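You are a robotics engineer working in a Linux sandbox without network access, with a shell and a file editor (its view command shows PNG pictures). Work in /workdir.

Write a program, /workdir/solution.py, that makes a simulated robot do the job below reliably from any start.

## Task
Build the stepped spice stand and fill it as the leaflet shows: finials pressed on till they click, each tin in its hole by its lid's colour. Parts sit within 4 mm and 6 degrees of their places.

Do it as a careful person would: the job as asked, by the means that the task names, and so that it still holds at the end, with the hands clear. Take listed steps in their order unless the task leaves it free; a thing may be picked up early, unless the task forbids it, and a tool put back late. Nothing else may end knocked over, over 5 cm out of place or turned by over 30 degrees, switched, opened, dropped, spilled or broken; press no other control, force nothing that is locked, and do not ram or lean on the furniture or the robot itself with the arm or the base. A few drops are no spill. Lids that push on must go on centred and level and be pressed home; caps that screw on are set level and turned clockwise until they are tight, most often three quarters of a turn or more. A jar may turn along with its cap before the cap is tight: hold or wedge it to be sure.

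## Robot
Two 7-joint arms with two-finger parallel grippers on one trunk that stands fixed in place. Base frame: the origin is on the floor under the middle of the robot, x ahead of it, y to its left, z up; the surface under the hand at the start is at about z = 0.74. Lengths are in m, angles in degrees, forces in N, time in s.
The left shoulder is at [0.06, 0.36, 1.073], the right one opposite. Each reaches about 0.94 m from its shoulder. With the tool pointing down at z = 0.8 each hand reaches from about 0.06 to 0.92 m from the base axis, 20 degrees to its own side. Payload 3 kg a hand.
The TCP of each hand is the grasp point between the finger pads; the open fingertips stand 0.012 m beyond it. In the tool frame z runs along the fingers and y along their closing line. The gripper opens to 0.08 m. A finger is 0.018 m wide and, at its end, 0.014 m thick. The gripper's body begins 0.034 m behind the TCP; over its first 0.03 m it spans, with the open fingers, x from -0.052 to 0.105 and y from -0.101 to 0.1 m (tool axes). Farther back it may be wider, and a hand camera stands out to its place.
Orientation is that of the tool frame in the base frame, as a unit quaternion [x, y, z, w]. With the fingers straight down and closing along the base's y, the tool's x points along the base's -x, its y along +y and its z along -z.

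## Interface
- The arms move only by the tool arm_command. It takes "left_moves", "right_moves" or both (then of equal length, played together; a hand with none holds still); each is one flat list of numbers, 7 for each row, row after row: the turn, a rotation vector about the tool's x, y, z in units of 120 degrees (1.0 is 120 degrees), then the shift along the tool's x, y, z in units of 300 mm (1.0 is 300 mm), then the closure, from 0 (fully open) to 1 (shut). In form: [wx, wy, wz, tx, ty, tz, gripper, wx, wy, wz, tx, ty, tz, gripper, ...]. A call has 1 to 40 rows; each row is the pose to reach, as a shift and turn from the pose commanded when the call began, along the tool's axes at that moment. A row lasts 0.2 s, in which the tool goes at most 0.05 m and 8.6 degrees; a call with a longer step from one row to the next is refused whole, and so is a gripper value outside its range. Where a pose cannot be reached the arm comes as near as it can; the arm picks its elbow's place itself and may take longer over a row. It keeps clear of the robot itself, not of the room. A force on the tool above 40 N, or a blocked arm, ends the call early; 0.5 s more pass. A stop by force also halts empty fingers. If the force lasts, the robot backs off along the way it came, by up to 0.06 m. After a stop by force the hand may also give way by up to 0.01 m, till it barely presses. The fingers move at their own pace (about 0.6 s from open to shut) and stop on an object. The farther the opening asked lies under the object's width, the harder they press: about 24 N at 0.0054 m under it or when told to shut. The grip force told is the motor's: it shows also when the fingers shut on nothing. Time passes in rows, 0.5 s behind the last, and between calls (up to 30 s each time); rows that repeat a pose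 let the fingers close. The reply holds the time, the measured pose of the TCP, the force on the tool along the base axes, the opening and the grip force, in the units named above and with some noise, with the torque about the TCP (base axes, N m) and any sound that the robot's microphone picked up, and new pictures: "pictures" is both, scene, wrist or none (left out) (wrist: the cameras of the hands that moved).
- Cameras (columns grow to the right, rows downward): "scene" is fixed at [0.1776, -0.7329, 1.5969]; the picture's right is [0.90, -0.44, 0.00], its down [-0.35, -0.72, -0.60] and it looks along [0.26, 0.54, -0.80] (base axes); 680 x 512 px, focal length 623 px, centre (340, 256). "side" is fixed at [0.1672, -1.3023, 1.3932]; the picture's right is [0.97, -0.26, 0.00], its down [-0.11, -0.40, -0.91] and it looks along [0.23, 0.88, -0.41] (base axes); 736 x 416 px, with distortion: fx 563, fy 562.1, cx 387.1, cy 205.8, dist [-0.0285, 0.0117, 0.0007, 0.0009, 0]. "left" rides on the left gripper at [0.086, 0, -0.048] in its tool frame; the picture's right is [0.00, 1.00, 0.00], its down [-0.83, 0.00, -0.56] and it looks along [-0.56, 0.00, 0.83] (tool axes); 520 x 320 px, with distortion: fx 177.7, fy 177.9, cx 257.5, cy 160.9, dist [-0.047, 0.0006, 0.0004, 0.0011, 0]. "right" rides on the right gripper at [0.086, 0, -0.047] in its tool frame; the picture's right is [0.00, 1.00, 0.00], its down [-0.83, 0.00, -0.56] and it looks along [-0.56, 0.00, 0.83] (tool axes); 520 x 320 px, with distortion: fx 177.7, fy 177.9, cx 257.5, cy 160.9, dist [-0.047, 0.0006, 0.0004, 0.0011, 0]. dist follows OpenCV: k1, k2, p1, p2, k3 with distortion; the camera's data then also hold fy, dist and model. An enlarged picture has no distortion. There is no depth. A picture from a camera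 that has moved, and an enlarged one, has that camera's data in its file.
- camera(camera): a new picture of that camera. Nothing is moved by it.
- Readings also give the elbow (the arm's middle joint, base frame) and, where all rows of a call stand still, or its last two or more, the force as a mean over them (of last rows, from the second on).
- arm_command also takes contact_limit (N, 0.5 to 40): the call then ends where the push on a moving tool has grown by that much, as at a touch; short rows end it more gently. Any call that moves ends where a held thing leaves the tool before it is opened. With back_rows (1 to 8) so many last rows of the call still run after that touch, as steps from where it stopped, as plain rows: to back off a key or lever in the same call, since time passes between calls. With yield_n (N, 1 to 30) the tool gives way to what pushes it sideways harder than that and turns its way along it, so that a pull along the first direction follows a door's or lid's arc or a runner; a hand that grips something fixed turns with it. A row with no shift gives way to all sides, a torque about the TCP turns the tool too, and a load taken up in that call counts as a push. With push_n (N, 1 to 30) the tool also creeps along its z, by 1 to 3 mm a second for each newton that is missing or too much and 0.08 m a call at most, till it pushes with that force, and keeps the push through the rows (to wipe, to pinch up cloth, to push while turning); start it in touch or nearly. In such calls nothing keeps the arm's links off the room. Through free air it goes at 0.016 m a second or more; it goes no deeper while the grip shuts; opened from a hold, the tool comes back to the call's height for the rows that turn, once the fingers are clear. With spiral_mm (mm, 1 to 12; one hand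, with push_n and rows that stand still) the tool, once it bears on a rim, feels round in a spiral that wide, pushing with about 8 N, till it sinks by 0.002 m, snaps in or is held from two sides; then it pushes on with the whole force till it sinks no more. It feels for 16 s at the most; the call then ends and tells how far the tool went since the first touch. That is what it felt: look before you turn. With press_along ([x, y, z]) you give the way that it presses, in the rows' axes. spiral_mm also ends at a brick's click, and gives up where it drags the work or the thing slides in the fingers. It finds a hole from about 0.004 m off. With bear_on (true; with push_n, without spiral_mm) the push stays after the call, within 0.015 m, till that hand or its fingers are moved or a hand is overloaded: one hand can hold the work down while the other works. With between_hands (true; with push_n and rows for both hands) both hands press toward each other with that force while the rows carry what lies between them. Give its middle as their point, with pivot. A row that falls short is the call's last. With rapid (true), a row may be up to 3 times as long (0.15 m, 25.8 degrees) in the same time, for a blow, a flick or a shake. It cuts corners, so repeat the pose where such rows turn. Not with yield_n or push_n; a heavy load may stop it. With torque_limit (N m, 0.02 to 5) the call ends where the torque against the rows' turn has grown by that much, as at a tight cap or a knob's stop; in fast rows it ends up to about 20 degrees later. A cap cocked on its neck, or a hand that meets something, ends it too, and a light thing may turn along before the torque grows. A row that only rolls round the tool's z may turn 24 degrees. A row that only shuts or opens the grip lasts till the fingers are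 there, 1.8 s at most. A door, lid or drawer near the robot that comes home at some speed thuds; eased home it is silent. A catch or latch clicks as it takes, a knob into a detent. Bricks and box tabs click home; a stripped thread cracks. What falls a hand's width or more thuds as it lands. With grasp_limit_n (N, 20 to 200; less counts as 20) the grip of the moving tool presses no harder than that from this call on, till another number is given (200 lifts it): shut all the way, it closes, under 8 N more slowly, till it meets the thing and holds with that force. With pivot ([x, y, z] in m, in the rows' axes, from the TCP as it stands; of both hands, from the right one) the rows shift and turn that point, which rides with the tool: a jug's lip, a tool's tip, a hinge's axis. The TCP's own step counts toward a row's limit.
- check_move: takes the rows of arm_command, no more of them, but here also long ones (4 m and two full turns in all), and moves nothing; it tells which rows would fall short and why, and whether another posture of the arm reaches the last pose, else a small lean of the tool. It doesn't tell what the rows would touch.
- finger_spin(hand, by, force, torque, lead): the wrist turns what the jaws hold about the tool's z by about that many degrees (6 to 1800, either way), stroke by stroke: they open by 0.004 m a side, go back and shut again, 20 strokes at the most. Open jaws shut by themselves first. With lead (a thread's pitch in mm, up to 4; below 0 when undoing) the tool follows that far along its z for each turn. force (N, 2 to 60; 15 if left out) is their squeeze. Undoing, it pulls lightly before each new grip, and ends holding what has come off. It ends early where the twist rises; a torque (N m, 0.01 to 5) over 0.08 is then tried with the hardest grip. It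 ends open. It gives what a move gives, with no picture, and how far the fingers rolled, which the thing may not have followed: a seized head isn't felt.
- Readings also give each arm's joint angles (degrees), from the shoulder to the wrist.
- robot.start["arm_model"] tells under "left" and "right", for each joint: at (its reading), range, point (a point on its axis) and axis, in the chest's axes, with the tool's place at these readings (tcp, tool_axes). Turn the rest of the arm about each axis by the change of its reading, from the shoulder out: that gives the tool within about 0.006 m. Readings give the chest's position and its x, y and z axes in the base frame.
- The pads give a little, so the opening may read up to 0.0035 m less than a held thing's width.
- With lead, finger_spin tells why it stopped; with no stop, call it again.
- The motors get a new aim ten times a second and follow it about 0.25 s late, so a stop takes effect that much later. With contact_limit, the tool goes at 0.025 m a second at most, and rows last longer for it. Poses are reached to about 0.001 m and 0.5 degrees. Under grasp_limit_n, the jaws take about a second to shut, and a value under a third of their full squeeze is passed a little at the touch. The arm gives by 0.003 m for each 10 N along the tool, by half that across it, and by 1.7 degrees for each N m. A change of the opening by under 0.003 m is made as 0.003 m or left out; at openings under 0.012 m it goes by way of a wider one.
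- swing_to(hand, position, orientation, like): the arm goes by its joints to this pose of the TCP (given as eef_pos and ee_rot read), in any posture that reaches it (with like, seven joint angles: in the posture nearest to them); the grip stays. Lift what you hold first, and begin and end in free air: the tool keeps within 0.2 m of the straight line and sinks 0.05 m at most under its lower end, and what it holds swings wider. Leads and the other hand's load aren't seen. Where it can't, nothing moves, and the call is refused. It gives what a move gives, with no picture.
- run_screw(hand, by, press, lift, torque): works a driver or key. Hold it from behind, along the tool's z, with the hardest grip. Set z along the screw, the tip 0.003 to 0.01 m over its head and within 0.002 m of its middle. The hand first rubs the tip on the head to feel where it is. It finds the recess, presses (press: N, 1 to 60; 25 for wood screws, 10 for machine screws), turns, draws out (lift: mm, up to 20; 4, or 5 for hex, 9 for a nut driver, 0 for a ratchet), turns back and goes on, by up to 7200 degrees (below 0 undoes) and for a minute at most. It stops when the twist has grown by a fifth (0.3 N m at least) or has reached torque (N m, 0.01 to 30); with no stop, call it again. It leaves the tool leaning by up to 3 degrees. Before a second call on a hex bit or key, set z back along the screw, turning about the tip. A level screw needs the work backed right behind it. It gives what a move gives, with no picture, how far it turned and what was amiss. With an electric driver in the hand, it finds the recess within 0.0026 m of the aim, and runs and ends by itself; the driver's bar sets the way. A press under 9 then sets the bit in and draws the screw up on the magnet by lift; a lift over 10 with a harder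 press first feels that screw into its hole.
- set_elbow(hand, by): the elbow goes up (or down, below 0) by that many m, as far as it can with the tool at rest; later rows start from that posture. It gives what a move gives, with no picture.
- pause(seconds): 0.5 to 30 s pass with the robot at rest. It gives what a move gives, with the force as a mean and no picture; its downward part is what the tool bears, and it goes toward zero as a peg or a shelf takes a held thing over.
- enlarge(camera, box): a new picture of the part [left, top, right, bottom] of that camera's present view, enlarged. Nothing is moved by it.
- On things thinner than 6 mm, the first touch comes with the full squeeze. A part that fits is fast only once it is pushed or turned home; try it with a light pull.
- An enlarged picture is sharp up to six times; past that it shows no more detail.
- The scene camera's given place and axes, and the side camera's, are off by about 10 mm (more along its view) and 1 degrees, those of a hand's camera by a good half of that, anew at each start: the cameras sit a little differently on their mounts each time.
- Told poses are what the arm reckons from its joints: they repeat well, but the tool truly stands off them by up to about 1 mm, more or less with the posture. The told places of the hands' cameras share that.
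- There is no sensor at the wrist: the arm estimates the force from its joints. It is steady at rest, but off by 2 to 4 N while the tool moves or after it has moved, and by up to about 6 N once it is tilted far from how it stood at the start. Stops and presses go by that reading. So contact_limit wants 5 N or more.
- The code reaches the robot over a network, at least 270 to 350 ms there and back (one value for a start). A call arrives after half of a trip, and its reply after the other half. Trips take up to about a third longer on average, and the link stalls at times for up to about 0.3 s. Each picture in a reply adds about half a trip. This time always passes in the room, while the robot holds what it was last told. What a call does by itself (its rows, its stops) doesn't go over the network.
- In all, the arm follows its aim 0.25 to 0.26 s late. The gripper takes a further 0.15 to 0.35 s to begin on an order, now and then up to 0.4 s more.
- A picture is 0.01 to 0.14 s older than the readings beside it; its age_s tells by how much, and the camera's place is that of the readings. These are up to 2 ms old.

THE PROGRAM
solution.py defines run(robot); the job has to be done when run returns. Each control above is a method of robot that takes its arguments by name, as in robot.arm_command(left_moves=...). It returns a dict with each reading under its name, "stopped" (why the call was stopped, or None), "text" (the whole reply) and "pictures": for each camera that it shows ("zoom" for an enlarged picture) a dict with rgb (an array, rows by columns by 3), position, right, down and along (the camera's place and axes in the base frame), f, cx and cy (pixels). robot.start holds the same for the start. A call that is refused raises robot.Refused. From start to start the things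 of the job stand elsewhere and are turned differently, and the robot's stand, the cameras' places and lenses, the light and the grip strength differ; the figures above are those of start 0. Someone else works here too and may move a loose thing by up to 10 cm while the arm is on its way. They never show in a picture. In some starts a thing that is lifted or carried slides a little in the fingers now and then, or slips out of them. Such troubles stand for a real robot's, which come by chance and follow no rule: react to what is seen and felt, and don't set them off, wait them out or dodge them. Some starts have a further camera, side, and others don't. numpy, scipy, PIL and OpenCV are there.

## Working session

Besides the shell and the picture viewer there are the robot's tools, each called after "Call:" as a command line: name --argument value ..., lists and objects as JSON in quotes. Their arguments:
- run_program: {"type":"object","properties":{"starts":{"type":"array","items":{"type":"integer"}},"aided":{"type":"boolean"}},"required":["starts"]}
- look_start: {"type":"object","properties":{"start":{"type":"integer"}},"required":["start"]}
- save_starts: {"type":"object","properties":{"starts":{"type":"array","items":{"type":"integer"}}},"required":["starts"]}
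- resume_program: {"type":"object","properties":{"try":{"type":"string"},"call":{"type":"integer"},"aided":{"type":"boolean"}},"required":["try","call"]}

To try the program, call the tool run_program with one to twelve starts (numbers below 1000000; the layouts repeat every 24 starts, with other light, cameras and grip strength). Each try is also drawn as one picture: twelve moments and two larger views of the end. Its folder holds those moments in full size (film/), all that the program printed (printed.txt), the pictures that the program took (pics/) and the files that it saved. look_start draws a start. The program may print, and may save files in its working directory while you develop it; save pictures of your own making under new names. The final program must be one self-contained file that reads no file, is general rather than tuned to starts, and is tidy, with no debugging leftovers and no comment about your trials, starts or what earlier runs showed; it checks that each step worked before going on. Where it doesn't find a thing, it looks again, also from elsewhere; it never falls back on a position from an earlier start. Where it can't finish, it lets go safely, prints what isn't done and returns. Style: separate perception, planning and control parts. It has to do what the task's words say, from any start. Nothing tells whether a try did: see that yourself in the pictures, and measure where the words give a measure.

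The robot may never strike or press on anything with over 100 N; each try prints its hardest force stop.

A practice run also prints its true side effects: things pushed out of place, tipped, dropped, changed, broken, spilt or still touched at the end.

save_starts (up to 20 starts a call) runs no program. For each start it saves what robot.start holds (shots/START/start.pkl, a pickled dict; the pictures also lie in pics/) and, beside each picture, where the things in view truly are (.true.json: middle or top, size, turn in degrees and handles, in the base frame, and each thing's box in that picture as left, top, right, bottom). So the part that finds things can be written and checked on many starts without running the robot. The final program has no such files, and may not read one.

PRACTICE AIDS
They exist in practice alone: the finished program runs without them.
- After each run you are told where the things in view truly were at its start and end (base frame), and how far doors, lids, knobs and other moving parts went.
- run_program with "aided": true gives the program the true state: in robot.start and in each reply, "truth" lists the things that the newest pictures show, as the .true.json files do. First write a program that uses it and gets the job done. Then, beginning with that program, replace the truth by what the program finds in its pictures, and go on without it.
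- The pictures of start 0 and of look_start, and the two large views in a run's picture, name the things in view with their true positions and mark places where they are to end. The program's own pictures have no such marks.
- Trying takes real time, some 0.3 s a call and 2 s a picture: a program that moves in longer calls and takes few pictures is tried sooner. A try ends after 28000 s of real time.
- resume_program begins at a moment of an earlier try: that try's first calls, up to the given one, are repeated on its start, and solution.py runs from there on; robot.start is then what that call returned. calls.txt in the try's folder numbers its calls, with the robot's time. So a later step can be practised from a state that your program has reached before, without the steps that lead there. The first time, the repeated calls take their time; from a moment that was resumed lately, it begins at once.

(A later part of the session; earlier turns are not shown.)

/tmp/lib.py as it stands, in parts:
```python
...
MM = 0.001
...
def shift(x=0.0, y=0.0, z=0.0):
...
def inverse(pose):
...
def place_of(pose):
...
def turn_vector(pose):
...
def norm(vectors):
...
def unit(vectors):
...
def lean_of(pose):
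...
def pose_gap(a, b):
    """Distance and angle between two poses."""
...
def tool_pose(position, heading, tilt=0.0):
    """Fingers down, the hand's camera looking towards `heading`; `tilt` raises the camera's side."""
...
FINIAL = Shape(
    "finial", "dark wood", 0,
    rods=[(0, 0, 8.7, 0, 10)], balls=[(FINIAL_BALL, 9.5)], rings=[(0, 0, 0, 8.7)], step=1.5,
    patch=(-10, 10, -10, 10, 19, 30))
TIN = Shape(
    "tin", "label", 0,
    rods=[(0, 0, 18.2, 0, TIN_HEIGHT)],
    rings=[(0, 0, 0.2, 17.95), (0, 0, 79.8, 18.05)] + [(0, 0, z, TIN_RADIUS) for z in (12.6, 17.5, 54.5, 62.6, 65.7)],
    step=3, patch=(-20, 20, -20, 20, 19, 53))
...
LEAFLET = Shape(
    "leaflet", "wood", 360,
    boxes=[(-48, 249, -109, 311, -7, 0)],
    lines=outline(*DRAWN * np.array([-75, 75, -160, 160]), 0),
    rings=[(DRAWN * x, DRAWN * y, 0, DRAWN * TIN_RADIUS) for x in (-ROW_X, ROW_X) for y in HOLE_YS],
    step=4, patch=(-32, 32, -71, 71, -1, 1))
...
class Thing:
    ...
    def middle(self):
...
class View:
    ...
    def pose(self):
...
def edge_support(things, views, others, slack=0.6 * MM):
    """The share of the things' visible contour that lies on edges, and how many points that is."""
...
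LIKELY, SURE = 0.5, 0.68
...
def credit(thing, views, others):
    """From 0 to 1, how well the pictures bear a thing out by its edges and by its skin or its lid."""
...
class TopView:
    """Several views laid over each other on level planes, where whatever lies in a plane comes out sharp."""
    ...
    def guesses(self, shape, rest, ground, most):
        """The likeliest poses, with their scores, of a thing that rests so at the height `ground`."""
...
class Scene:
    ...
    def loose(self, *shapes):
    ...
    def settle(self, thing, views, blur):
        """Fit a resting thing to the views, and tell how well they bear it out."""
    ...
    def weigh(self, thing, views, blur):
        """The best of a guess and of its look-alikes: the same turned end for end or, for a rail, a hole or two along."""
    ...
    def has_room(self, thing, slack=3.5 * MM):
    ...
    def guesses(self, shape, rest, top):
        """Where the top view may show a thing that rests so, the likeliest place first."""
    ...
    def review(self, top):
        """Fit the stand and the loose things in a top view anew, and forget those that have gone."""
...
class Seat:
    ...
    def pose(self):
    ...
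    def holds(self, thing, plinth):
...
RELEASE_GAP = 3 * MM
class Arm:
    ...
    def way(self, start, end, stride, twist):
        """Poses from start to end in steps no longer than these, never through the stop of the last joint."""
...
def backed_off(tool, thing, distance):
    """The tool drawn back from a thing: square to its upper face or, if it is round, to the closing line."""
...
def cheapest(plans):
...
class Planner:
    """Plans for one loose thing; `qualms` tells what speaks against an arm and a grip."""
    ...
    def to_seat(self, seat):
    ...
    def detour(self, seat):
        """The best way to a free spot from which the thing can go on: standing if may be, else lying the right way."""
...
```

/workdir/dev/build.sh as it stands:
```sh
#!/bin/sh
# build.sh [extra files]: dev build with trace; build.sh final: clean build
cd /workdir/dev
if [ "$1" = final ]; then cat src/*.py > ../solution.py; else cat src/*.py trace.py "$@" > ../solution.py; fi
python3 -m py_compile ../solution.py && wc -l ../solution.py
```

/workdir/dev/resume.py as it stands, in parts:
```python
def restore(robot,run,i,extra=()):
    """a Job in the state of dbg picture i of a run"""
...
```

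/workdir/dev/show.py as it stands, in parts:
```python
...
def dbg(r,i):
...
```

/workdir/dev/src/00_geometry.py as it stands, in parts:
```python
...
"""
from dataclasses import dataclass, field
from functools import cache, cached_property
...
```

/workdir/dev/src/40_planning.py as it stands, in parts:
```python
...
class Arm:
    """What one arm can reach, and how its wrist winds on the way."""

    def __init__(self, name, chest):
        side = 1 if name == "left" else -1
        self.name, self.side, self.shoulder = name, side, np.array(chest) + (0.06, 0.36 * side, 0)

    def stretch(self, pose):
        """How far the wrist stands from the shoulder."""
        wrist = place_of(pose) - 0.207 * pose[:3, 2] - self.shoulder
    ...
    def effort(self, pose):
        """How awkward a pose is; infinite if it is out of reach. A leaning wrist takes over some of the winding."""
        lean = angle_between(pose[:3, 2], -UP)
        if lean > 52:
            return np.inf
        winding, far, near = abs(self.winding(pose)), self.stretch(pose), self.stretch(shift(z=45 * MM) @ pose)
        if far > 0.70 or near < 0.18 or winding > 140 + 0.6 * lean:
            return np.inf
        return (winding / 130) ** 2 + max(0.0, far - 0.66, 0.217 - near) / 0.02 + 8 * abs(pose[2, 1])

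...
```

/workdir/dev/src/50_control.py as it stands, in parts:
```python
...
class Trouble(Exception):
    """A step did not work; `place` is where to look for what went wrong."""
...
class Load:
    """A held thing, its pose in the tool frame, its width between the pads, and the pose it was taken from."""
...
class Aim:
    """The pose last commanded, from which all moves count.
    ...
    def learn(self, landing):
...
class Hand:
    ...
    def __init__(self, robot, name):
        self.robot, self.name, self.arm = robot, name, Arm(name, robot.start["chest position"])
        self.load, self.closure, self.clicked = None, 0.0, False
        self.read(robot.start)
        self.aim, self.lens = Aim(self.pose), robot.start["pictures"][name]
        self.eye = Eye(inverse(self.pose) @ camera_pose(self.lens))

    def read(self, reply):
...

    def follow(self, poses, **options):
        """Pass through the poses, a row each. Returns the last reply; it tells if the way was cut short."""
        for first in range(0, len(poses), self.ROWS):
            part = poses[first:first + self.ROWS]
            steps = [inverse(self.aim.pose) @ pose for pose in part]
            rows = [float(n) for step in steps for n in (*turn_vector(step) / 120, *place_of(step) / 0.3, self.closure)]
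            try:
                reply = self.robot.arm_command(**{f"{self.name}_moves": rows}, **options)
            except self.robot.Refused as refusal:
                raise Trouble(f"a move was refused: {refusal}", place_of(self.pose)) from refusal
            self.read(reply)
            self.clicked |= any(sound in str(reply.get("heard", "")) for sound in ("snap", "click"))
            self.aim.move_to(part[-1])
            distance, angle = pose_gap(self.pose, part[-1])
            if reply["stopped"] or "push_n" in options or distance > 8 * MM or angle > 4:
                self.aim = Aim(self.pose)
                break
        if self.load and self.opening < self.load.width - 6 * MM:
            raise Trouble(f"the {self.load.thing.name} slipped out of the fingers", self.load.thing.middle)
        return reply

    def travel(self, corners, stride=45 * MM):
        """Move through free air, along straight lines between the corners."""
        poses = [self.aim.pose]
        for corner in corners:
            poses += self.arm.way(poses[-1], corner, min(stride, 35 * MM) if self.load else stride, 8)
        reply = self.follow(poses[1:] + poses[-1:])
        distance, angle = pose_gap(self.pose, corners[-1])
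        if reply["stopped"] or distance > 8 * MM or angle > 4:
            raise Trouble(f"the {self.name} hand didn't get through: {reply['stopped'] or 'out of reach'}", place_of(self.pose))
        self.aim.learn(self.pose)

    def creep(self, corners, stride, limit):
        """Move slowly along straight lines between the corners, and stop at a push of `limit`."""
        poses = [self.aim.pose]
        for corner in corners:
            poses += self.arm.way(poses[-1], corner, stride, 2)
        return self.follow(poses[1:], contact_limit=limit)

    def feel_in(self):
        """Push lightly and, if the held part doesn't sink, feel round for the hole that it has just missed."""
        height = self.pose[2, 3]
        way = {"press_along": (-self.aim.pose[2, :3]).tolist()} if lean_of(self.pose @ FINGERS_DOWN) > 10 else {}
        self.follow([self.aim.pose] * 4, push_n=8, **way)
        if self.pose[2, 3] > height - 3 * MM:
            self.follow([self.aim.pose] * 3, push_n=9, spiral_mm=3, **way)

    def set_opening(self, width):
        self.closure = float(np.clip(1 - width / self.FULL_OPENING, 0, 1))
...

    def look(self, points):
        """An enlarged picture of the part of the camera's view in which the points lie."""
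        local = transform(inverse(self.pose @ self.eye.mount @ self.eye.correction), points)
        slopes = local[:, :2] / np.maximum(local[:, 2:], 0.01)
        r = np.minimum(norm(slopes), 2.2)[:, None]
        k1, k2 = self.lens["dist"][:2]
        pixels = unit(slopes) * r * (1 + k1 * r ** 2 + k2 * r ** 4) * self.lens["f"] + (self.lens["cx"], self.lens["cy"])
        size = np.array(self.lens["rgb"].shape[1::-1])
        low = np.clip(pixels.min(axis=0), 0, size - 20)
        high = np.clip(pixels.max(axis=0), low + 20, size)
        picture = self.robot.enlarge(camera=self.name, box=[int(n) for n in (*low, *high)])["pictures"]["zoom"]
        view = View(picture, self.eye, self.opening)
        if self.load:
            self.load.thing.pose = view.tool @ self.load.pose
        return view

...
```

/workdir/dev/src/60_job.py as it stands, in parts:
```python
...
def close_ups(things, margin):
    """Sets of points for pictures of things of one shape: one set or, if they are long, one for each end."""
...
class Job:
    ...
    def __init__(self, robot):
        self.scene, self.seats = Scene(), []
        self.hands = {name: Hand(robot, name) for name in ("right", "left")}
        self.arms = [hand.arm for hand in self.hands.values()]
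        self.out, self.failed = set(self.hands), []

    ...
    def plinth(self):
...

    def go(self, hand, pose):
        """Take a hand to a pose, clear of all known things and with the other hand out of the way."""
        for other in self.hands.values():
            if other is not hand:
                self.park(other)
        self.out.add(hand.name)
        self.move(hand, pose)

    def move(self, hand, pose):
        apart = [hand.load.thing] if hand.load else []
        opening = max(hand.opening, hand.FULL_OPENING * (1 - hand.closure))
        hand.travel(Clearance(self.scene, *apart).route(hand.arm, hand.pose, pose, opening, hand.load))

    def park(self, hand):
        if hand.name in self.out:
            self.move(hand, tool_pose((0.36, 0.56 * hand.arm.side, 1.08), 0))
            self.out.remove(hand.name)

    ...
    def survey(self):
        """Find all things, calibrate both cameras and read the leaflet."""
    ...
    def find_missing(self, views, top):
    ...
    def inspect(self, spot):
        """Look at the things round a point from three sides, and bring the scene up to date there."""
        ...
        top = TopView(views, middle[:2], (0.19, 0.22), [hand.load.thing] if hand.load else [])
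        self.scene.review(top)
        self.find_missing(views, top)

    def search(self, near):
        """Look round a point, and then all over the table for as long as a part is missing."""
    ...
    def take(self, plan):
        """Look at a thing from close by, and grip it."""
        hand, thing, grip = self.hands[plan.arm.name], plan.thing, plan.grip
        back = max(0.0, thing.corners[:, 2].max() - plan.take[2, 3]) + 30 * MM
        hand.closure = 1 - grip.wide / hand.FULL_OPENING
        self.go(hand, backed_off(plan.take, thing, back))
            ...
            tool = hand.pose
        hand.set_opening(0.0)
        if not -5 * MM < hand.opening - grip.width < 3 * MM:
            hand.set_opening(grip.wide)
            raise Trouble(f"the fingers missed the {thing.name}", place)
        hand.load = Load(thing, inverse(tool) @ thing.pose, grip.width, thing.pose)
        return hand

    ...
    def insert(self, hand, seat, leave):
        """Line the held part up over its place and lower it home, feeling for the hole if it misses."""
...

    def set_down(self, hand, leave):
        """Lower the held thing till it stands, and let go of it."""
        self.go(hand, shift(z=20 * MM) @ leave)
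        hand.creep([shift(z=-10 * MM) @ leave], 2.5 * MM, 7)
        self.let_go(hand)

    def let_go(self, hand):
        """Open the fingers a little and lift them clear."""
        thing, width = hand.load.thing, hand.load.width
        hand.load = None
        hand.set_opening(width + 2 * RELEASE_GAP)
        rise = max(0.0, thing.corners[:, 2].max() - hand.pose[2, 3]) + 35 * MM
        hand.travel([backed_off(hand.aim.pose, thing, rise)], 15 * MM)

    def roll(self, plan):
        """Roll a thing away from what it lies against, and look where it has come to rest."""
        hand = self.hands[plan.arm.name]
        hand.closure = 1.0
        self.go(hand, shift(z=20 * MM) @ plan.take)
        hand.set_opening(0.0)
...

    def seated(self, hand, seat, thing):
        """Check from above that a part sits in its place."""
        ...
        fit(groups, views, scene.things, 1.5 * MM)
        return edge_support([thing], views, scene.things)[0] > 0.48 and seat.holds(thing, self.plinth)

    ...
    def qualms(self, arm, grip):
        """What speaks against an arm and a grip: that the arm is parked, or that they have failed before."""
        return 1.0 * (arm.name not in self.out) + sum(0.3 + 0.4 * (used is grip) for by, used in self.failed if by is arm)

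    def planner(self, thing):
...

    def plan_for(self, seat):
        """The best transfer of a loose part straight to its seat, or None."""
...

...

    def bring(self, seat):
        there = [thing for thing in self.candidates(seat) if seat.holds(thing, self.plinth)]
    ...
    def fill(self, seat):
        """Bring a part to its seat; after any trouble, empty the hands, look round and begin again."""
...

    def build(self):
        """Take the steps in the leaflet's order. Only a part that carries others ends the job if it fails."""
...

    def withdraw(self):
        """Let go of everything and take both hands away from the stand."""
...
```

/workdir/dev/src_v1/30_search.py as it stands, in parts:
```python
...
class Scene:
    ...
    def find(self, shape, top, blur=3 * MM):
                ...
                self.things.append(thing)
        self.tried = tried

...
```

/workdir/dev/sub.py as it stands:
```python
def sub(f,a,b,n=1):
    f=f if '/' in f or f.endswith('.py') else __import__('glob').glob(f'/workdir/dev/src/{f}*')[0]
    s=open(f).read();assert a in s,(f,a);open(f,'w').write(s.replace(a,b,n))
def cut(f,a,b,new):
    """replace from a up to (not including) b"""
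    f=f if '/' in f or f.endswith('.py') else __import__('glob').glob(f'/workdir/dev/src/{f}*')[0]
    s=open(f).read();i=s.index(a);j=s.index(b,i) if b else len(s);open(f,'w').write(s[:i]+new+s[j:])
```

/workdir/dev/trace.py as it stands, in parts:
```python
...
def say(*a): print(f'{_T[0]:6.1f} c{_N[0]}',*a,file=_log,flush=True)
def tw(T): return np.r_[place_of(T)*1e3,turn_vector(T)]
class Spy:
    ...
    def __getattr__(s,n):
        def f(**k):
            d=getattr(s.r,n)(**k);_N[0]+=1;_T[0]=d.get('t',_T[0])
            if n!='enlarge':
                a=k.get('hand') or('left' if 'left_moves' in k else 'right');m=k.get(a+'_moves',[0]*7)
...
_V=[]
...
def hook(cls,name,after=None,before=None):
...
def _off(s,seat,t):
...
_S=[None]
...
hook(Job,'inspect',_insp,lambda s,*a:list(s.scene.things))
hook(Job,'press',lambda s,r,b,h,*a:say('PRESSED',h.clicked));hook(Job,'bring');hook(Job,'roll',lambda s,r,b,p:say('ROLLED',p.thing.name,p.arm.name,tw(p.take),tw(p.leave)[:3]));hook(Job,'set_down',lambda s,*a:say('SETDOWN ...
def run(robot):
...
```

```bash
cd /workdir/dev; ./build.sh >/dev/null; cat off.py | head -30; cat > /tmp/s.py <<'E'
import sys;sys.path.insert(0,'/workdir/dev')
from show import *
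V=[dbg('021_start27',i)[0] for i in range(1,20)];S=dbg('021_start27',19)[1]
high=[v for v in V if place_of(v.pose)[2]>1.1];print(len(high))
for t in S.loose(FINIAL): print(t.middle*1e3,lean_of(t.pose),credit(t,high,S.things),credit(t,V,S.things))
t=Thing(FINIAL,shift(.620,-.252,.752));print(S.settle(t,high,.003),t.middle)
S.things=[t for t in S.things if t.shape is not FINIAL];P=S.stand[0]
top=TopView(high,P.middle[:2]+(.08,-.04),(.3,.56),S.loose(LEAFLET))
for g,_ in zip(S.guesses(FINIAL,0,top),range(14)):
    r=S.has_room(g,.0044);print(g.middle*1e3,r,S.weigh(g,high,.003)[0] if r else '')
E
python3 /tmp/s.py
```

```text
"""offline helpers"""
import sys,glob,pickle,json,time
sys.path.insert(0,'/workdir')
from mont import mont
for _f in sorted(glob.glob('/workdir/dev/src/*.py')): exec(compile(open(_f).read(),_f,'exec'))
np.set_printoptions(precision=3,suppress=True,linewidth=170)
STARTS=[0,2,4,5,9,10,11,14,15,17,19,23]
def truth(s):
    T={}
    for c in ['scene','side','left','right']:
        for t in json.load(open(f'/workdir/shots/{s}/pics/000_{c}.true.json'))['things']: T[(t['name'],tuple(t['centre']))]=t
    return list(T.values())
def load(s,cam=False):
    L=pickle.load(open(f'/workdir/runs/007_start{s}/log.pkl','rb'));d=pickle.load(open(f'/workdir/shots/{s}/start.pkl','rb'))
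    eyes={}
    for a in('left','right'):
        T=frame(d[a+'_eef_pos'],Rotation.from_quat(d[a+'_ee_rot']).as_matrix())
        eyes[a]=Eye(inverse(T)@camera_pose(d['pictures'][a]))
    V={}
    for l in L: V.setdefault((l['arm'],l['tag']),[]).append(View(l['pic'],eyes[l['arm']],.08))
    return eyes,V
def draw(view,things,scale=1.5,others=None):
    im=cv2.resize(view.rgb,None,fx=scale,fy=scale,interpolation=cv2.INTER_CUBIC)
    for t in things:
        tr=Trace(t,view,things if others is None else others,.0006)
        if tr.count:
            for u,m in zip(view.project(tr.points)[0],tr.matches()):
                cv2.circle(im,tuple(np.round(((u+.5)*scale-.5)*16).astype(int)),9,(0,255,255) if m>.4 else (255,0,255),-1,16,4)
    return im
def tw(T): return np.r_[place_of(T)*1e3,turn_vector(T)]
11
[ 506.532 -301.782  763.47 ] 0.04340652690684047 0.8022182394935724 0.8153226592791784
[ 535.801 -220.867  763.156] 0.12557249374687524 0.566219951778892 0.618671313184397
[ 462.297 -177.532  766.373] 0.09195953876218323 0.3560139410004025 0.41268205994024615
[ 659.831 -272.857  763.366] 0.0414858770538281 0.37643769891636925 0.4114247599978242
0.8506617356428573 [ 0.62  -0.252  0.764]
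[ 507.344 -301.383  763.75 ] True 0.8061207104061875
[ 534.844 -218.883  763.75 ] True 0.8241181013922019
[ 619.844 -251.383  763.75 ] True 0.8505804230119535
[ 659.844 -271.383  763.75 ] True 0.8082740929516495
[ 462.344 -176.383  763.75 ] True 0.5177985622599678
[ 354.844 -176.383  763.75 ] True 0.3434534966956438
[352.344  96.117 763.75 ] True 0.1821512289457709
[459.844  96.117 763.75 ] True 0.15061092076806873
[429.844 268.617 763.75 ] True 0.03203416723448134
[ 279.844 -181.383  751.75 ] True 0.16779224662338657
```

```bash
cd /workdir/dev; cp -r src src_v2; python3 - <<'E'
from sub import *
# ---- planning
sub('40','''        self.name, self.side, self.shoulder = name, side, np.array(chest) + (0.06, 0.36 * side, 0)
''','''        self.name, self.side, self.shoulder = name, side, np.array(chest) + (0.06, 0.36 * side, 0)
        self.at_ease, self.parked = tool_pose((0.45, 0.3 * side, 1.14), 0), tool_pose((0.36, 0.56 * side, 1.08), 0)
        self.shunned = []
''')
sub('40','''        if lean > 52:
            return np.inf
''','''        if lean > 52 or any(np.less(pose_gap(pose, other), (0.04, 25)).all() for other in self.shunned):
            return np.inf
''')
sub('40','''    """What one arm can reach, and how its wrist winds on the way."""''','''    """What one arm can reach, and how its wrist winds on the way. It keeps away from the poses in `shunned`."""''')
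# ---- control
cut('50','    def follow(self, poses','            try:\n                reply = self.robot.arm_command','''    def poses_along(self, corners, stride, twist):
        """Poses from the aim along straight lines between the corners, in steps no longer than these."""
        poses = [self.aim.pose]
        for corner in corners:
            poses += self.arm.way(poses[-1], corner, stride, twist)
        return poses[1:]

    def moves(self, poses):
        """The poses as the robot takes them: as rows that count from the aim, and may turn past half a circle."""
        rows, spin = [], np.zeros(3)
        for step in (inverse(self.aim.pose) @ pose for pose in poses):
            short = turn_vector(step)
            spin = min(short, short - 360 * unit(short), key=lambda vector: norm(vector - spin))
            rows += [*spin / 120, *place_of(step) / 0.3, self.closure]
        return {f"{self.name}_moves": [float(number) for number in rows]}

    def reaches(self, corners):
        """Whether the arm would get round the corners from its present posture; nothing moves."""
        try:
            return "fall short" not in self.robot.check_move(**self.moves(self.poses_along(corners, 0.2, 35)))["text"]
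        except self.robot.Refused:  # too long to be checked
            return True

    def follow(self, poses, **options):
        """Pass through the poses, a row each. Returns the last reply; it tells if the way was cut short."""
        for first in range(0, len(poses), self.ROWS):
            part = poses[first:first + self.ROWS]
''')
sub('50','''self.robot.arm_command(**{f"{self.name}_moves": rows}, **options)''','''self.robot.arm_command(**self.moves(part), **options)''')
cut('50','    def travel(self','    def feel_in','''    def travel(self, corners, stride=45 * MM):
        """Move through free air, along straight lines between the corners."""
        poses = self.poses_along(corners, min(stride, 35 * MM) if self.load else stride, 8)
        stopped = self.follow(poses + poses[-1:])["stopped"]
        distance, angle = pose_gap(self.pose, corners[-1])
        if stopped:
            raise Trouble(f"the {self.name} hand was stopped: {stopped}", place_of(self.pose))
        if distance > 8 * MM or angle > 4:
            self.untangle()
            raise Trouble(f"the {self.name} arm fell short", place_of(corners[-1]))
        self.aim.learn(self.pose)

    def untangle(self):
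        """Lift the hand as far as it goes, and swing the arm by its joints into a posture like its first."""
        for _ in range(5):
            self.follow([shift(z=min(30 * MM, 1.1 - self.pose[2, 3])) @ self.pose])
        goal = self.arm.at_ease
        with suppress(self.robot.Refused):
            self.read(self.robot.swing_to(hand=self.name, position=place_of(goal).tolist(), like=self.posture,
                                          orientation=Rotation.from_matrix(goal[:3, :3]).as_quat().tolist()))
        self.aim = Aim(self.pose)

    def creep(self, corners, stride, limit):
        """Move slowly along straight lines between the corners, and stop at a push of `limit`."""
        return self.follow(self.poses_along(corners, stride, 2), contact_limit=limit)

''')
sub('50','''        self.aim, self.lens = Aim(self.pose), robot.start["pictures"][name]
''','''        self.posture = [float(angle) for angle in robot.start[f"{name}_joint angles"]]
        self.aim, self.lens = Aim(self.pose), robot.start["pictures"][name]
''')
sub('50','''    def look(self, points):''','''    def grip(self, load):
        """Shut the fingers, and tell whether they have the thing between them."""
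        self.set_opening(0.0)
        self.load = load if -5 * MM < self.opening - load.width < 3 * MM else None
        return self.load is load

    def look(self, points):''')
sub('00','from dataclasses','from contextlib import suppress\nfrom dataclasses')
# ---- job
cut('60','    def go(self','    def move(self','''    def call_out(self, hand):
        """Let a hand have the table to itself."""
        for other in self.hands.values():
            if other is not hand:
                self.park(other)
        self.out.add(hand.name)

    def go(self, hand, pose):
        """Take a hand to a pose, clear of all known things and with the other hand out of the way."""
        self.call_out(hand)
        self.move(hand, pose)

''')
sub('60',"self.move(hand, tool_pose((0.36, 0.56 * hand.arm.side, 1.08), 0))","self.move(hand, hand.arm.parked)")
sub('60','''        self.scene.review(top)
        self.find_missing(views, top)
''','''        self.scene.review(top)
        self.find_missing(views, top)
        return views
''')
sub('60','''        hand.set_opening(0.0)
        if not -5 * MM < hand.opening - grip.width < 3 * MM:
            hand.set_opening(grip.wide)
            raise Trouble(f"the fingers missed the {thing.name}", place)
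        hand.load = Load(thing, inverse(tool) @ thing.pose, grip.width, thing.pose)
''','''        if not hand.grip(Load(thing, inverse(tool) @ thing.pose, grip.width, thing.pose)):
            hand.set_opening(grip.wide)
            raise Trouble(f"the fingers missed the {thing.name}", place)
''')
cut('60','    def set_down','    def roll','''    def set_down(self, hand, leave):
        """Lower the held thing till it stands, let go of it, and check that it stays."""
        self.go(hand, shift(z=20 * MM) @ leave)
        hand.creep([shift(z=-10 * MM) @ leave], 2.5 * MM, 7)
        load = self.let_go(hand)
        views = [hand.look(points) for points in close_ups([load.thing], 22 * MM)]
        if self.scene.settle(load.thing, views, 3 * MM) < LIKELY and hand.grip(load):
            raise Trouble(f"the {load.thing.name} came along on a finger", load.thing.middle)

    def let_go(self, hand):
        """Open the fingers a little and lift them clear. Returns what they held."""
        load, hand.load = hand.load, None
        hand.set_opening(load.width + 2 * RELEASE_GAP)
        rise = max(0.0, load.thing.corners[:, 2].max() - hand.pose[2, 3]) + 35 * MM
        hand.travel([backed_off(hand.aim.pose, load.thing, rise)], 15 * MM)
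        return load

''')
sub('60',"return edge_support([thing], views, scene.things)[0] > 0.48 and seat.holds(thing, self.plinth)","return credit(thing, views, scene.things) > 0.45 and seat.holds(thing, self.plinth)")
cut('60','    def plan_for','    def bring','''    def rehearse(self, plan):
        """Have the robot check a plan's moves. If they would fall short, the arm shuns the stance that is to blame."""
        hand, corners = self.hands[plan.arm.name], []
        self.call_out(hand)
        for stance in (plan.take, plan.leave):
            corners += [shift(z=rise * MM) @ stance for rise in (80, 0, 80)]
            if not hand.reaches(corners + [hand.arm.at_ease]):
                hand.arm.shunned.append(stance)
                return False
        return True

    def best_plan(self, seat, kind):
        """The best plan of a kind for any loose part that suits a seat, among those that the arms can carry out."""
        planners = [self.planner(thing) for thing in self.candidates(seat)]
        for _ in range(10):
            plan = cheapest(map(kind, planners))
            if plan is None or self.rehearse(plan):
                return plan
        return None

    def candidates(self, seat):
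        return [thing for thing in self.scene.loose(seat.shape) if thing.colour == seat.colour]

    def rearrange(self, seat):
        """Make a part for a seat easier to take: move it to a free spot or, failing that, roll it clear."""
        if plan := self.best_plan(seat, lambda planner: planner.detour(seat)):
            self.set_down(self.take(plan), plan.leave)
        elif plan := self.best_plan(seat, Planner.roll):
            self.roll(plan)
        else:
            raise Trouble(f"no way to take the {seat.name}", self.candidates(seat)[0].middle)

    def plan_for(self, seat):
        """A transfer of a loose part straight to its seat; if there is none yet, the part is rearranged first."""
        for _ in range(4):
            if plan := self.best_plan(seat, lambda planner: planner.to_seat(seat)):
                return plan
            if self.candidates(seat):
                self.rearrange(seat)
        raise Trouble(f"no way to bring the {seat.name} to its place", self.plinth.middle)

    def carry_to(self, seat):
        """Bring a loose part to its seat. Returns the hand and the part."""
        plan = self.plan_for(seat)
        hand = self.take(plan)
        hand.clicked = False
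        for _ in range(2):
            self.insert(hand, seat, plan.leave)
            load = self.let_go(hand)
            if self.seated(hand, seat, plan.thing):
                return hand, plan.thing
            if not hand.grip(load):  # it may have come along on a finger
                break
        raise Trouble(f"the {seat.name} doesn't sit in its place", plan.thing.middle)

''')
sub('60','''        hand, thing, grip = self.hands[plan.arm.name], plan.thing, plan.grip
''','''        hand, thing, grip = self.hands[plan.arm.name], plan.thing, plan.grip
        self.tried.append((plan.arm, grip))
''')
s=open('src/60_job.py').read().replace('self.failed','self.tried').replace("or that they have failed before","or that they were tried for this seat");open('src/60_job.py','w').write(s)
sub('60','''        self.tried, place = [], None
''','''        self.tried, place = [], None
        for arm in self.arms:
            arm.shunned.clear()
''')
cut('60','    def build','    def withdraw','''    def check_tins(self):
        """Look at the stand once more, and count the seats as empty that don't show their tins."""
        scene, views = self.scene, self.inspect(self.plinth.middle)
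        for seat in self.seats:
            if seat.shape is TIN and (tin := seat.thing):
                if scene.settle(tin, views, 1.5 * MM) < LIKELY or not seat.holds(tin, self.plinth):
                    print(f"{seat.name}: not seen in its hole")
                    scene.stand.remove(tin)
                    scene.things.remove(tin)
                    seat.thing = None

    def build(self):
        """Take the steps in the leaflet's order. Only a part that carries others ends the job if it fails."""
        self.survey()
        if any(map(self.scene.missing, self.scene.PARTS)):
            self.search(self.plinth.middle + (0.05, 0.3, 0))
        for _ in range(2):
            for seat in self.seats:
                if seat.thing is None:
                    self.fill(seat)
                if seat.thing is None and seat.shape not in (FINIAL, TIN):
                    return
            self.check_tins()
            if all(seat.thing for seat in self.seats):
                return

''')
sub('trace.py',"hook(Job,'bring');","hook(Job,'bring');hook(Job,'rehearse',lambda s,r,b,p:r or say('SHUNNED',p.thing.name,p.arm.name,len(p.arm.shunned),tw(p.take),tw(p.leave)));hook(Hand,'untangle',lambda h,*a:say('UNTANGLED',tw(h.pose)));hook(Job,'check_tins',lambda s,*a:say('CHECK',[round(credit(x.thing,_V[-3:],s.scene.things),2) for x in s.seats[5:] if x.thing],[round(norm(_off(s,x,x.thing)[:3]),1) for x in s.seats[9:] if x.thing]));")
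sub('trace.py',"            if n!='enlarge':","            if n=='check_move':\n                if 'short' in d['text']: say('   check',d['text'][-200:])\n            elif n!='enlarge':")
E
cat > /tmp/x1.py <<'E'

def run(robot):
    j=restore(robot,'021_start29',101);h=j.hands['left'];h.closure=1.0
    seat=[s for s in j.seats if s.colour=='blue'][0];t=j.candidates(seat)[0];_S[0]=seat
    h.load=Load(t,inverse(h.pose)@t.pose,.0366,t.pose);leave=shift(z=seat.goal(j.plinth)[2,3]-t.pose[2,3])@h.pose
    h.creep([shift(z=-.005)@leave],.0025,7)
    for k in range(3):
        load=j.let_go(h)
        if j.seated(h,seat,t): print('seated',k);seat.thing=t;j.scene.stand.append(t);break
        print('regrip',h.grip(load));j.insert(h,seat,leave)
    j.check_tins()
E
./build.sh resume.py /tmp/x1.py
```

```text
1943 ../solution.py
```

Call:
resume_program --try "021_start29" --call 276

```text
start 29: the program ran to its end; ended at 642 s after 36 calls; force stops 0; side effects: sr juniper is still touched; picture: runs/027_start29/film.png
truly, at the start (base frame, m): rack plinth middle [0.459, -0.086, 0.769], turned -92.0 degrees; stepped side middle [0.442, -0.285, 0.799], turned -92.0 degrees; stepped side middle [0.441, -0.335, 0.799], turned -92.0 degrees; riser block middle [0.537, -0.458, 0.769], turned 158.0 degrees; holed rail middle [0.591, -0.09, 0.756], turned -92.0 degrees; holed rail middle [0.677, -0.093, 0.756], turned -92.0 degrees; basil tin middle [0.616, 0.122, 0.792], turned -107.0 degrees; caraway tin middle [0.471, 0.287, 0.758], turned 53.0 degrees; chilli tin middle [0.554, 0.291, 0.758], turned 179.0 degrees; fennel tin middle [0.684, 0.12, 0.792], turned -107.0 degrees; juniper tin middle [0.39, 0.202, 0.792], turned 132.0 degrees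; mace tin middle [0.542, 0.112, 0.792], turned -133.0 degrees; mustard tin middle [0.684, 0.196, 0.792], turned 55.0 degrees; nigella tin middle [0.372, 0.133, 0.792], turned 160.0 degrees; sesame tin middle [0.618, 0.189, 0.792], turned -73.0 degrees; sumac tin middle [0.461, 0.12, 0.792], turned -12.0 degrees
truly, at the end (base frame, m): rack plinth middle [0.46, -0.085, 0.769], turned -92.0 degrees; stepped side middle [0.456, -0.222, 0.807], turned -92.0 degrees; stepped side middle [0.466, 0.052, 0.807], turned -92.0 degrees; riser block middle [0.492, -0.086, 0.789], turned -92.0 degrees; holed rail middle [0.492, -0.086, 0.841], turned 88.0 degrees; holed rail middle [0.43, -0.084, 0.806], turned -92.0 degrees; basil tin middle [0.496, 0.016, 0.847], turned -139.0 degrees; caraway tin middle [0.494, -0.035, 0.847], turned -121.0 degrees; chilli tin middle [0.492, -0.086, 0.847], turned 11.0 degrees; fennel tin middle [0.49, -0.136, 0.847], turned -138.0 degrees; juniper tin middle [0.422, 0.005, 1.041], turned -152.0 degrees; mace tin middle [0.542, 0.112, 0.792], turned -133.0 degrees; mustard tin middle [0.684, 0.196, 0.792], turned 55.0 degrees; nigella tin middle [0.372, 0.133, 0.792], turned 160.0 degrees; sesame tin middle [0.618, 0.189, 0.792], turned -73.0 degrees; sumac tin middle [0.461, 0.12, 0.792], turned -12.0 degrees
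regrip True
regrip True
regrip True
```

```bash
cd /workdir; cat runs/027_start29/trace.txt | sed -E 's/  +/ /g; s/ q \[[^]]*\]//' | cut -c1-220; cd dev; python3 show.py 027_start29 1r 2r 4r 7r
```

```text
 577.5 c1 pau r 1 [0 0 0] {'seconds': 0.5} -> [ 359.5 -560.3 1079.8] F [0.4, -1.0, -0.9] w 0.0422 0.0
 582.5 c2 arm l 20 [ 0.2 -0.3 48.9] {'contact_limit': 7} -> [ 488.1 -187.9 867.6] F [0.1, 0.5, 2.2] w 0.035 27.6 stopped in row 20 (left hand): LIM
 584.1 c3 arm l 2 [0. 0. 0.] -> [ 488. -187.9 867.4] F [-0.1, 0.5, 1.5] w 0.042 0.1
 586.0 c4 arm l 5 [ -0.3 0. -54.4] -> [ 487.4 -187.9 921.6] F [1.0, 1.1, -0.5] w 0.0421 0.0
 586.0 c5 SEATED blue tin False [-0.15 -1.5 0.61 0.5 0.18 -0. ] 0.2 #1 cpu 1
 588.9 c6 arm l 2 [0. 0. 0.] -> [ 487.3 -187.9 921.1] F [0.8, 0.9, 0.0] w 0.0353 28.0
 590.5 c7 arm l 4 [ 0.7 0.8 -9.4] -> [ 488.5 -186.7 930.8] F [1.4, -0.7, 1.5] w 0.0353 27.4
 590.5 c8 sight blue tin slid [-0.92 -0.05 -0.3 1.2 -0.13 -0.01] stand [-0.2 0.37 -0.12 0.08] goal [ 0.13 0.27 -0.07 0.08] off [-2.23 0.27 64.17 0.34 1.43 0. ] cr 0.83 0.81 #2
 592.7 c9 arm l 3 [ 1.2 -0.1 20.2] -> [ 488.6 -186.1 911.6] F [1.5, 0.0, 0.8] w 0.0353 28.1
 592.7 c10 sight blue tin slid [ 0.06 0.14 -0.05 0.32 0.13 -0.01] stand [-0.03 -0.67 -0.16 -0.08] goal [-0.19 -0.6 -0.13 -0.08] off [-0.6 1.2 45.1 0.25 0.41 0. ] cr 0.77 0.82 #3
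 598.1 c11 arm l 20 [-0. -1.5 47.1] {'contact_limit': 7} -> [ 488.9 -186.8 867. ] F [0.7, 1.4, 6.4] w 0.0352 27.8
 599.1 c12 arm l 1 [ 0. -0.1 2.4] {'contact_limit': 7} -> [ 488.8 -186.9 866.9] F [1.3, 1.4, 8.2] w 0.0352 28.0
 599.1 c12 INSERTED blue tin [0.29 0.21 0.39 0.26 0.08 0. ]
 601.0 c13 arm l 2 [0. 0. 0.] -> [ 488.7 -186.9 866.7] F [1.1, 0.6, 0.2] w 0.0421 0.0
 602.9 c14 arm l 5 [ -0.9 0. -54.7] -> [ 487. -186.2 916. ] F [1.7, -0.5, -1.0] w 0.0422 0.1
 602.9 c15 SEATED blue tin False [ 0.67 -0.13 -0.18 0.01 -0.08 -0. ] 0.26 #4 cpu 2
 605.6 c16 arm l 2 [0. 0. 0.] -> [ 486.9 -186.3 915.5] F [1.5, -0.4, -0.5] w 0.0354 28.0
 607.2 c17 arm l 4 [ -0. 2.3 -14.2] -> [ 488.3 -186.4 930.1] F [0.6, -0.9, 1.6] w 0.0354 28.3
 607.2 c18 sight blue tin slid [ 0.16 -0.04 -0.25 0.23 -0.23 -0. ] stand [-0.09 0.01 -0.01 0.02] goal [ 0.09 -0.06 0.03 0.02] off [-1.02 0.67 64.03 0.24 0.41 0. ] cr 0.8 0.83 #5
 609.5 c19 arm l 3 [ 0.1 -0.5 20.1] -> [ 488.5 -186.8 910.6] F [1.1, -0.9, 0.5] w 0.0353 27.4
 609.5 c20 sight blue tin slid [-0.08 0.08 0.14 0.2 0.29 -0. ] stand [ 0.13 -0.2 -0.04 -0.05] goal [ 0.06 -0.2 -0.02 -0.05] off [-0.33 0.72 44.28 0.37 0.13 0. ] cr 0.77 0.83 #6
 615.3 c21 arm l 20 [ 0.5 -1.9 46.5] {'contact_limit': 7} -> [ 488.7 -187.1 867.3] F [0.4, -0.8, 2.0] w 0.0353 27.6 stopped in row 20 (left hand): LIM
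 615.3 c21 INSERTED blue tin [0.15 0.09 0.94 0.28 0.02 0. ]
 616.9 c22 arm l 2 [0. 0. 0.] -> [ 488.7 -187. 867. ] F [0.3, 0.7, 0.3] w 0.0422 0.2
 618.8 c23 arm l 5 [ -0.8 -0. -54.9] -> [ 486.5 -186.5 921.7] F [0.0, -0.3, -0.7] w 0.0422 0.0
 618.8 c24 SEATED blue tin False [ 0.78 -1.24 0.89 0.28 -0.29 -0. ] 0.28 #7 cpu 2
 621.3 c25 arm l 2 [0. 0. 0.] -> [ 486.6 -186.4 921.2] F [0.0, -0.3, -0.5] w 0.0353 28.2
 622.9 c26 arm l 4 [-0.1 2.4 -8.5] -> [ 488.6 -186.5 930.9] F [1.4, 0.0, 0.0] w 0.0353 28.3
 622.9 c27 sight blue tin slid [ 0.23 -0.05 -0.11 -0.58 -0.3 0.01] stand [ 0.03 -0.2 -0.14 0.05] goal [ 0.13 -0.05 -0.12 0.05] off [ 0.05 0.28 64.68 -0.17 -0.54 0. ] cr 0.82 0.85 #8
 625.3 c28 arm l 3 [-0.1 -0.7 20.5] -> [ 488.6 -186.7 909.8] F [2.5, 0.2, 0.7] w 0.0353 27.9
 625.3 c29 sight blue tin slid [-0.24 0.04 0.29 0.14 0.3 -0. ] stand [-0.09 0.2 0.08 -0. ] goal [-0.08 0.3 0.11 -0. ] off [-0.27 0.44 43.79 0.41 -0.05 0. ] cr 0.76 0.82 #9
 631.1 c30 arm l 20 [ 1. -1.7 46. ] {'contact_limit': 7} -> [ 488.5 -186.7 867.2] F [0.9, -1.0, 1.1] w 0.0352 28.2 stopped in row 20 (left hand): LIM
 631.1 c30 INSERTED blue tin [-0.25 0.05 0.7 0.05 0.17 0. ]
 636.0 c31 arm l 20 [ -10.4 -55.3 -195.4] -> [ 426.7 -174.7 1060.2] F [-0.3, 0.3, -1.5] w 0.0352 27.7
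 638.5 c33 arm l 6 [-115.2 89.3 -37.6] -> [ 547.6 -85.1 1060.8] F [0.1, -0.9, -0.5] w 0.0352 27.9
 641.0 c35 arm l 6 [114.2 90.1 36.9] -> [ 427.3 4.6 1060.3] F [1.7, 0.0, -0.1] w 0.0352 27.7
 641.0 c36 INSPECT [ 0.46 -0.08] gone [] new [] missing {} #10
 641.0 c36 CHECK [np.float64(0.82), np.float64(0.85), np.float64(0.87), np.float64(0.77), np.float64(0.79), np.float64(0.65), np.float64(0.84), np.float64(0.62)] [np.float64(1.0), np.float64(0.9), np.float64(1.5), np.flo
```

View /tmp/a.png

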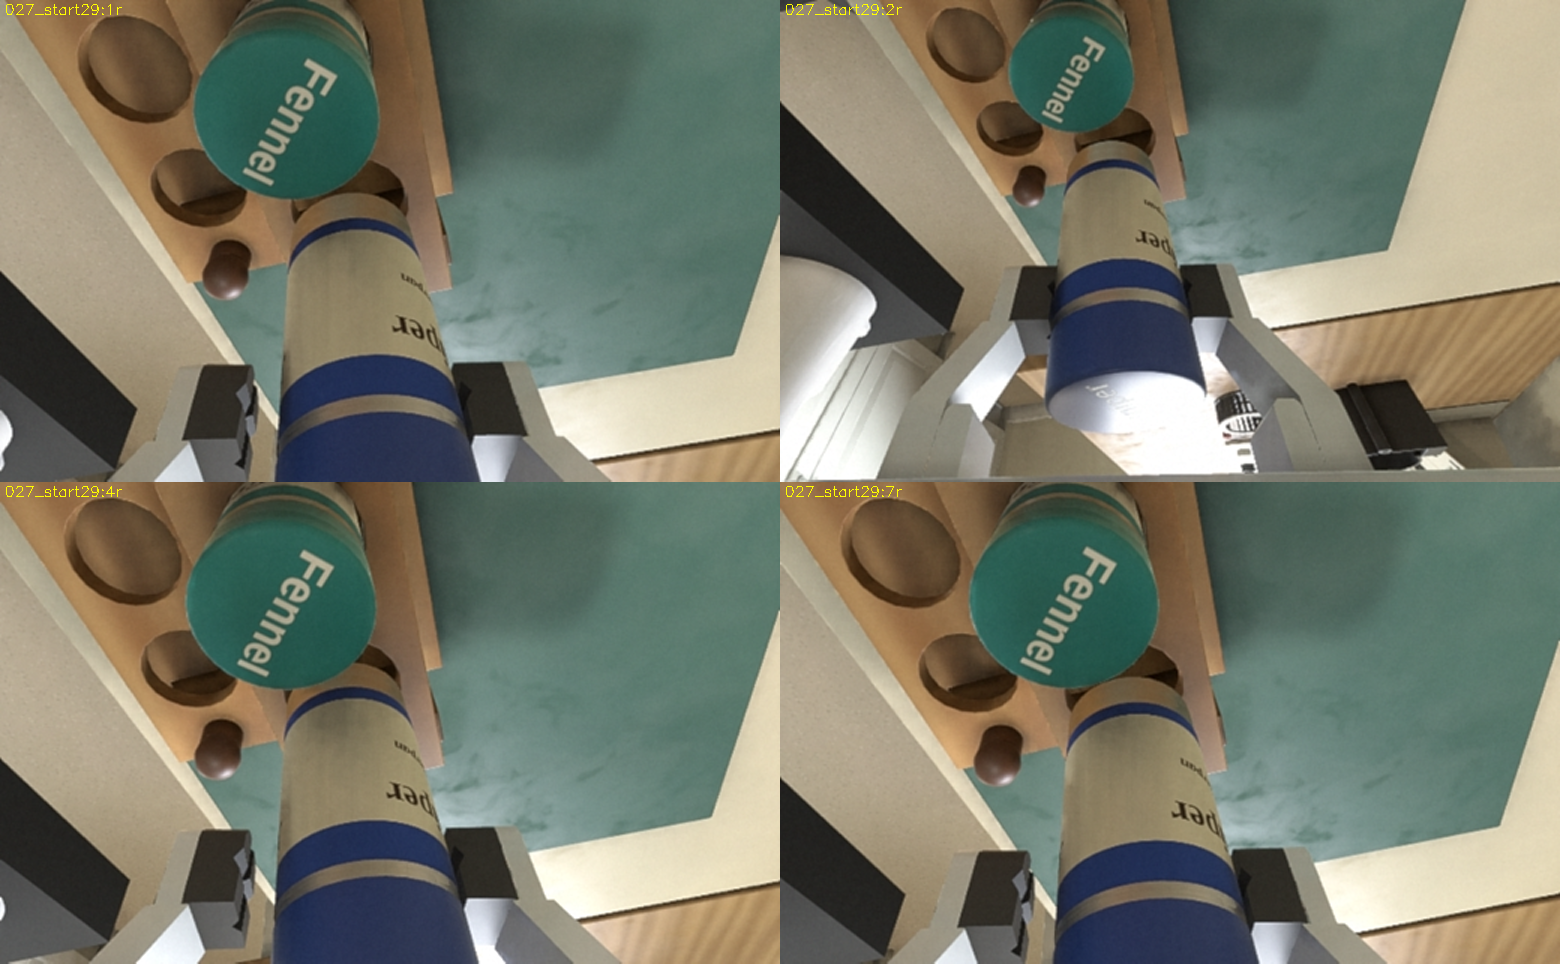

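```bash
cd /workdir/dev; cat > /tmp/x1.py <<'E'

def run(robot):
    global RELEASE_GAP
    j=restore(robot,'021_start29',101);h=j.hands['left'];h.closure=1.0
    seat=[s for s in j.seats if s.colour=='blue'][0];t=j.candidates(seat)[0];_S[0]=seat
    h.load=Load(t,inverse(h.pose)@t.pose,.0366,t.pose);leave=shift(z=seat.goal(j.plinth)[2,3]-t.pose[2,3])@h.pose
    h.creep([shift(z=-.005)@leave],.0025,7)
    for RELEASE_GAP in (.0045,.006,.009,.014):
        load=j.let_go(h)
        if j.seated(h,seat,t): print('seated',RELEASE_GAP);seat.thing=t;j.scene.stand.append(t);break
        print('regrip',h.grip(load));j.insert(h,seat,leave)
E
./build.sh resume.py /tmp/x1.py
```

```text
1943 ../solution.py
```

Call:
resume_program --try "021_start29" --call 276

```text
start 29: the program ran to its end; ended at 645 s after 39 calls; force stops 0; side effects: sr juniper is still touched; picture: runs/028_start29/film.png
truly, at the start (base frame, m): rack plinth middle [0.459, -0.086, 0.769], turned -92.0 degrees; stepped side middle [0.442, -0.285, 0.799], turned -92.0 degrees; stepped side middle [0.441, -0.335, 0.799], turned -92.0 degrees; riser block middle [0.537, -0.458, 0.769], turned 158.0 degrees; holed rail middle [0.591, -0.09, 0.756], turned -92.0 degrees; holed rail middle [0.677, -0.093, 0.756], turned -92.0 degrees; basil tin middle [0.616, 0.122, 0.792], turned -107.0 degrees; caraway tin middle [0.471, 0.287, 0.758], turned 53.0 degrees; chilli tin middle [0.554, 0.291, 0.758], turned 179.0 degrees; fennel tin middle [0.684, 0.12, 0.792], turned -107.0 degrees; juniper tin middle [0.39, 0.202, 0.792], turned 132.0 degrees; mace tin middle [0.542, 0.112, 0.792], turned -133.0 degrees; mustard tin middle [0.684, 0.196, 0.792], turned 55.0 degrees; nigella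 tin middle [0.372, 0.133, 0.792], turned 160.0 degrees; sesame tin middle [0.618, 0.189, 0.792], turned -73.0 degrees; sumac tin middle [0.461, 0.12, 0.792], turned -12.0 degrees
truly, at the end (base frame, m): rack plinth middle [0.46, -0.085, 0.769], turned -92.0 degrees; stepped side middle [0.456, -0.223, 0.807], turned -92.0 degrees; stepped side middle [0.466, 0.052, 0.807], turned -92.0 degrees; riser block middle [0.492, -0.086, 0.789], turned -92.0 degrees; holed rail middle [0.492, -0.087, 0.841], turned 88.0 degrees; holed rail middle [0.43, -0.084, 0.806], turned -92.0 degrees; basil tin middle [0.497, 0.016, 0.847], turned -137.0 degrees; caraway tin middle [0.495, -0.035, 0.847], turned -119.0 degrees; chilli tin middle [0.493, -0.086, 0.847], turned 9.0 degrees; fennel tin middle [0.491, -0.137, 0.847], turned -137.0 degrees; juniper tin middle [0.489, -0.189, 0.847], turned 100.0 degrees; mace tin middle [0.542, 0.112, 0.792], turned -133.0 degrees; mustard tin middle [0.684, 0.196, 0.792], turned 55.0 degrees; nigella tin middle [0.372, 0.133, 0.792], turned 160.0 degrees; sesame tin middle [0.618, 0.189, 0.792], turned -73.0 degrees; sumac tin middle [0.461, 0.12, 0.792], turned -12.0 degrees
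regrip True
regrip True
regrip True
regrip True
```

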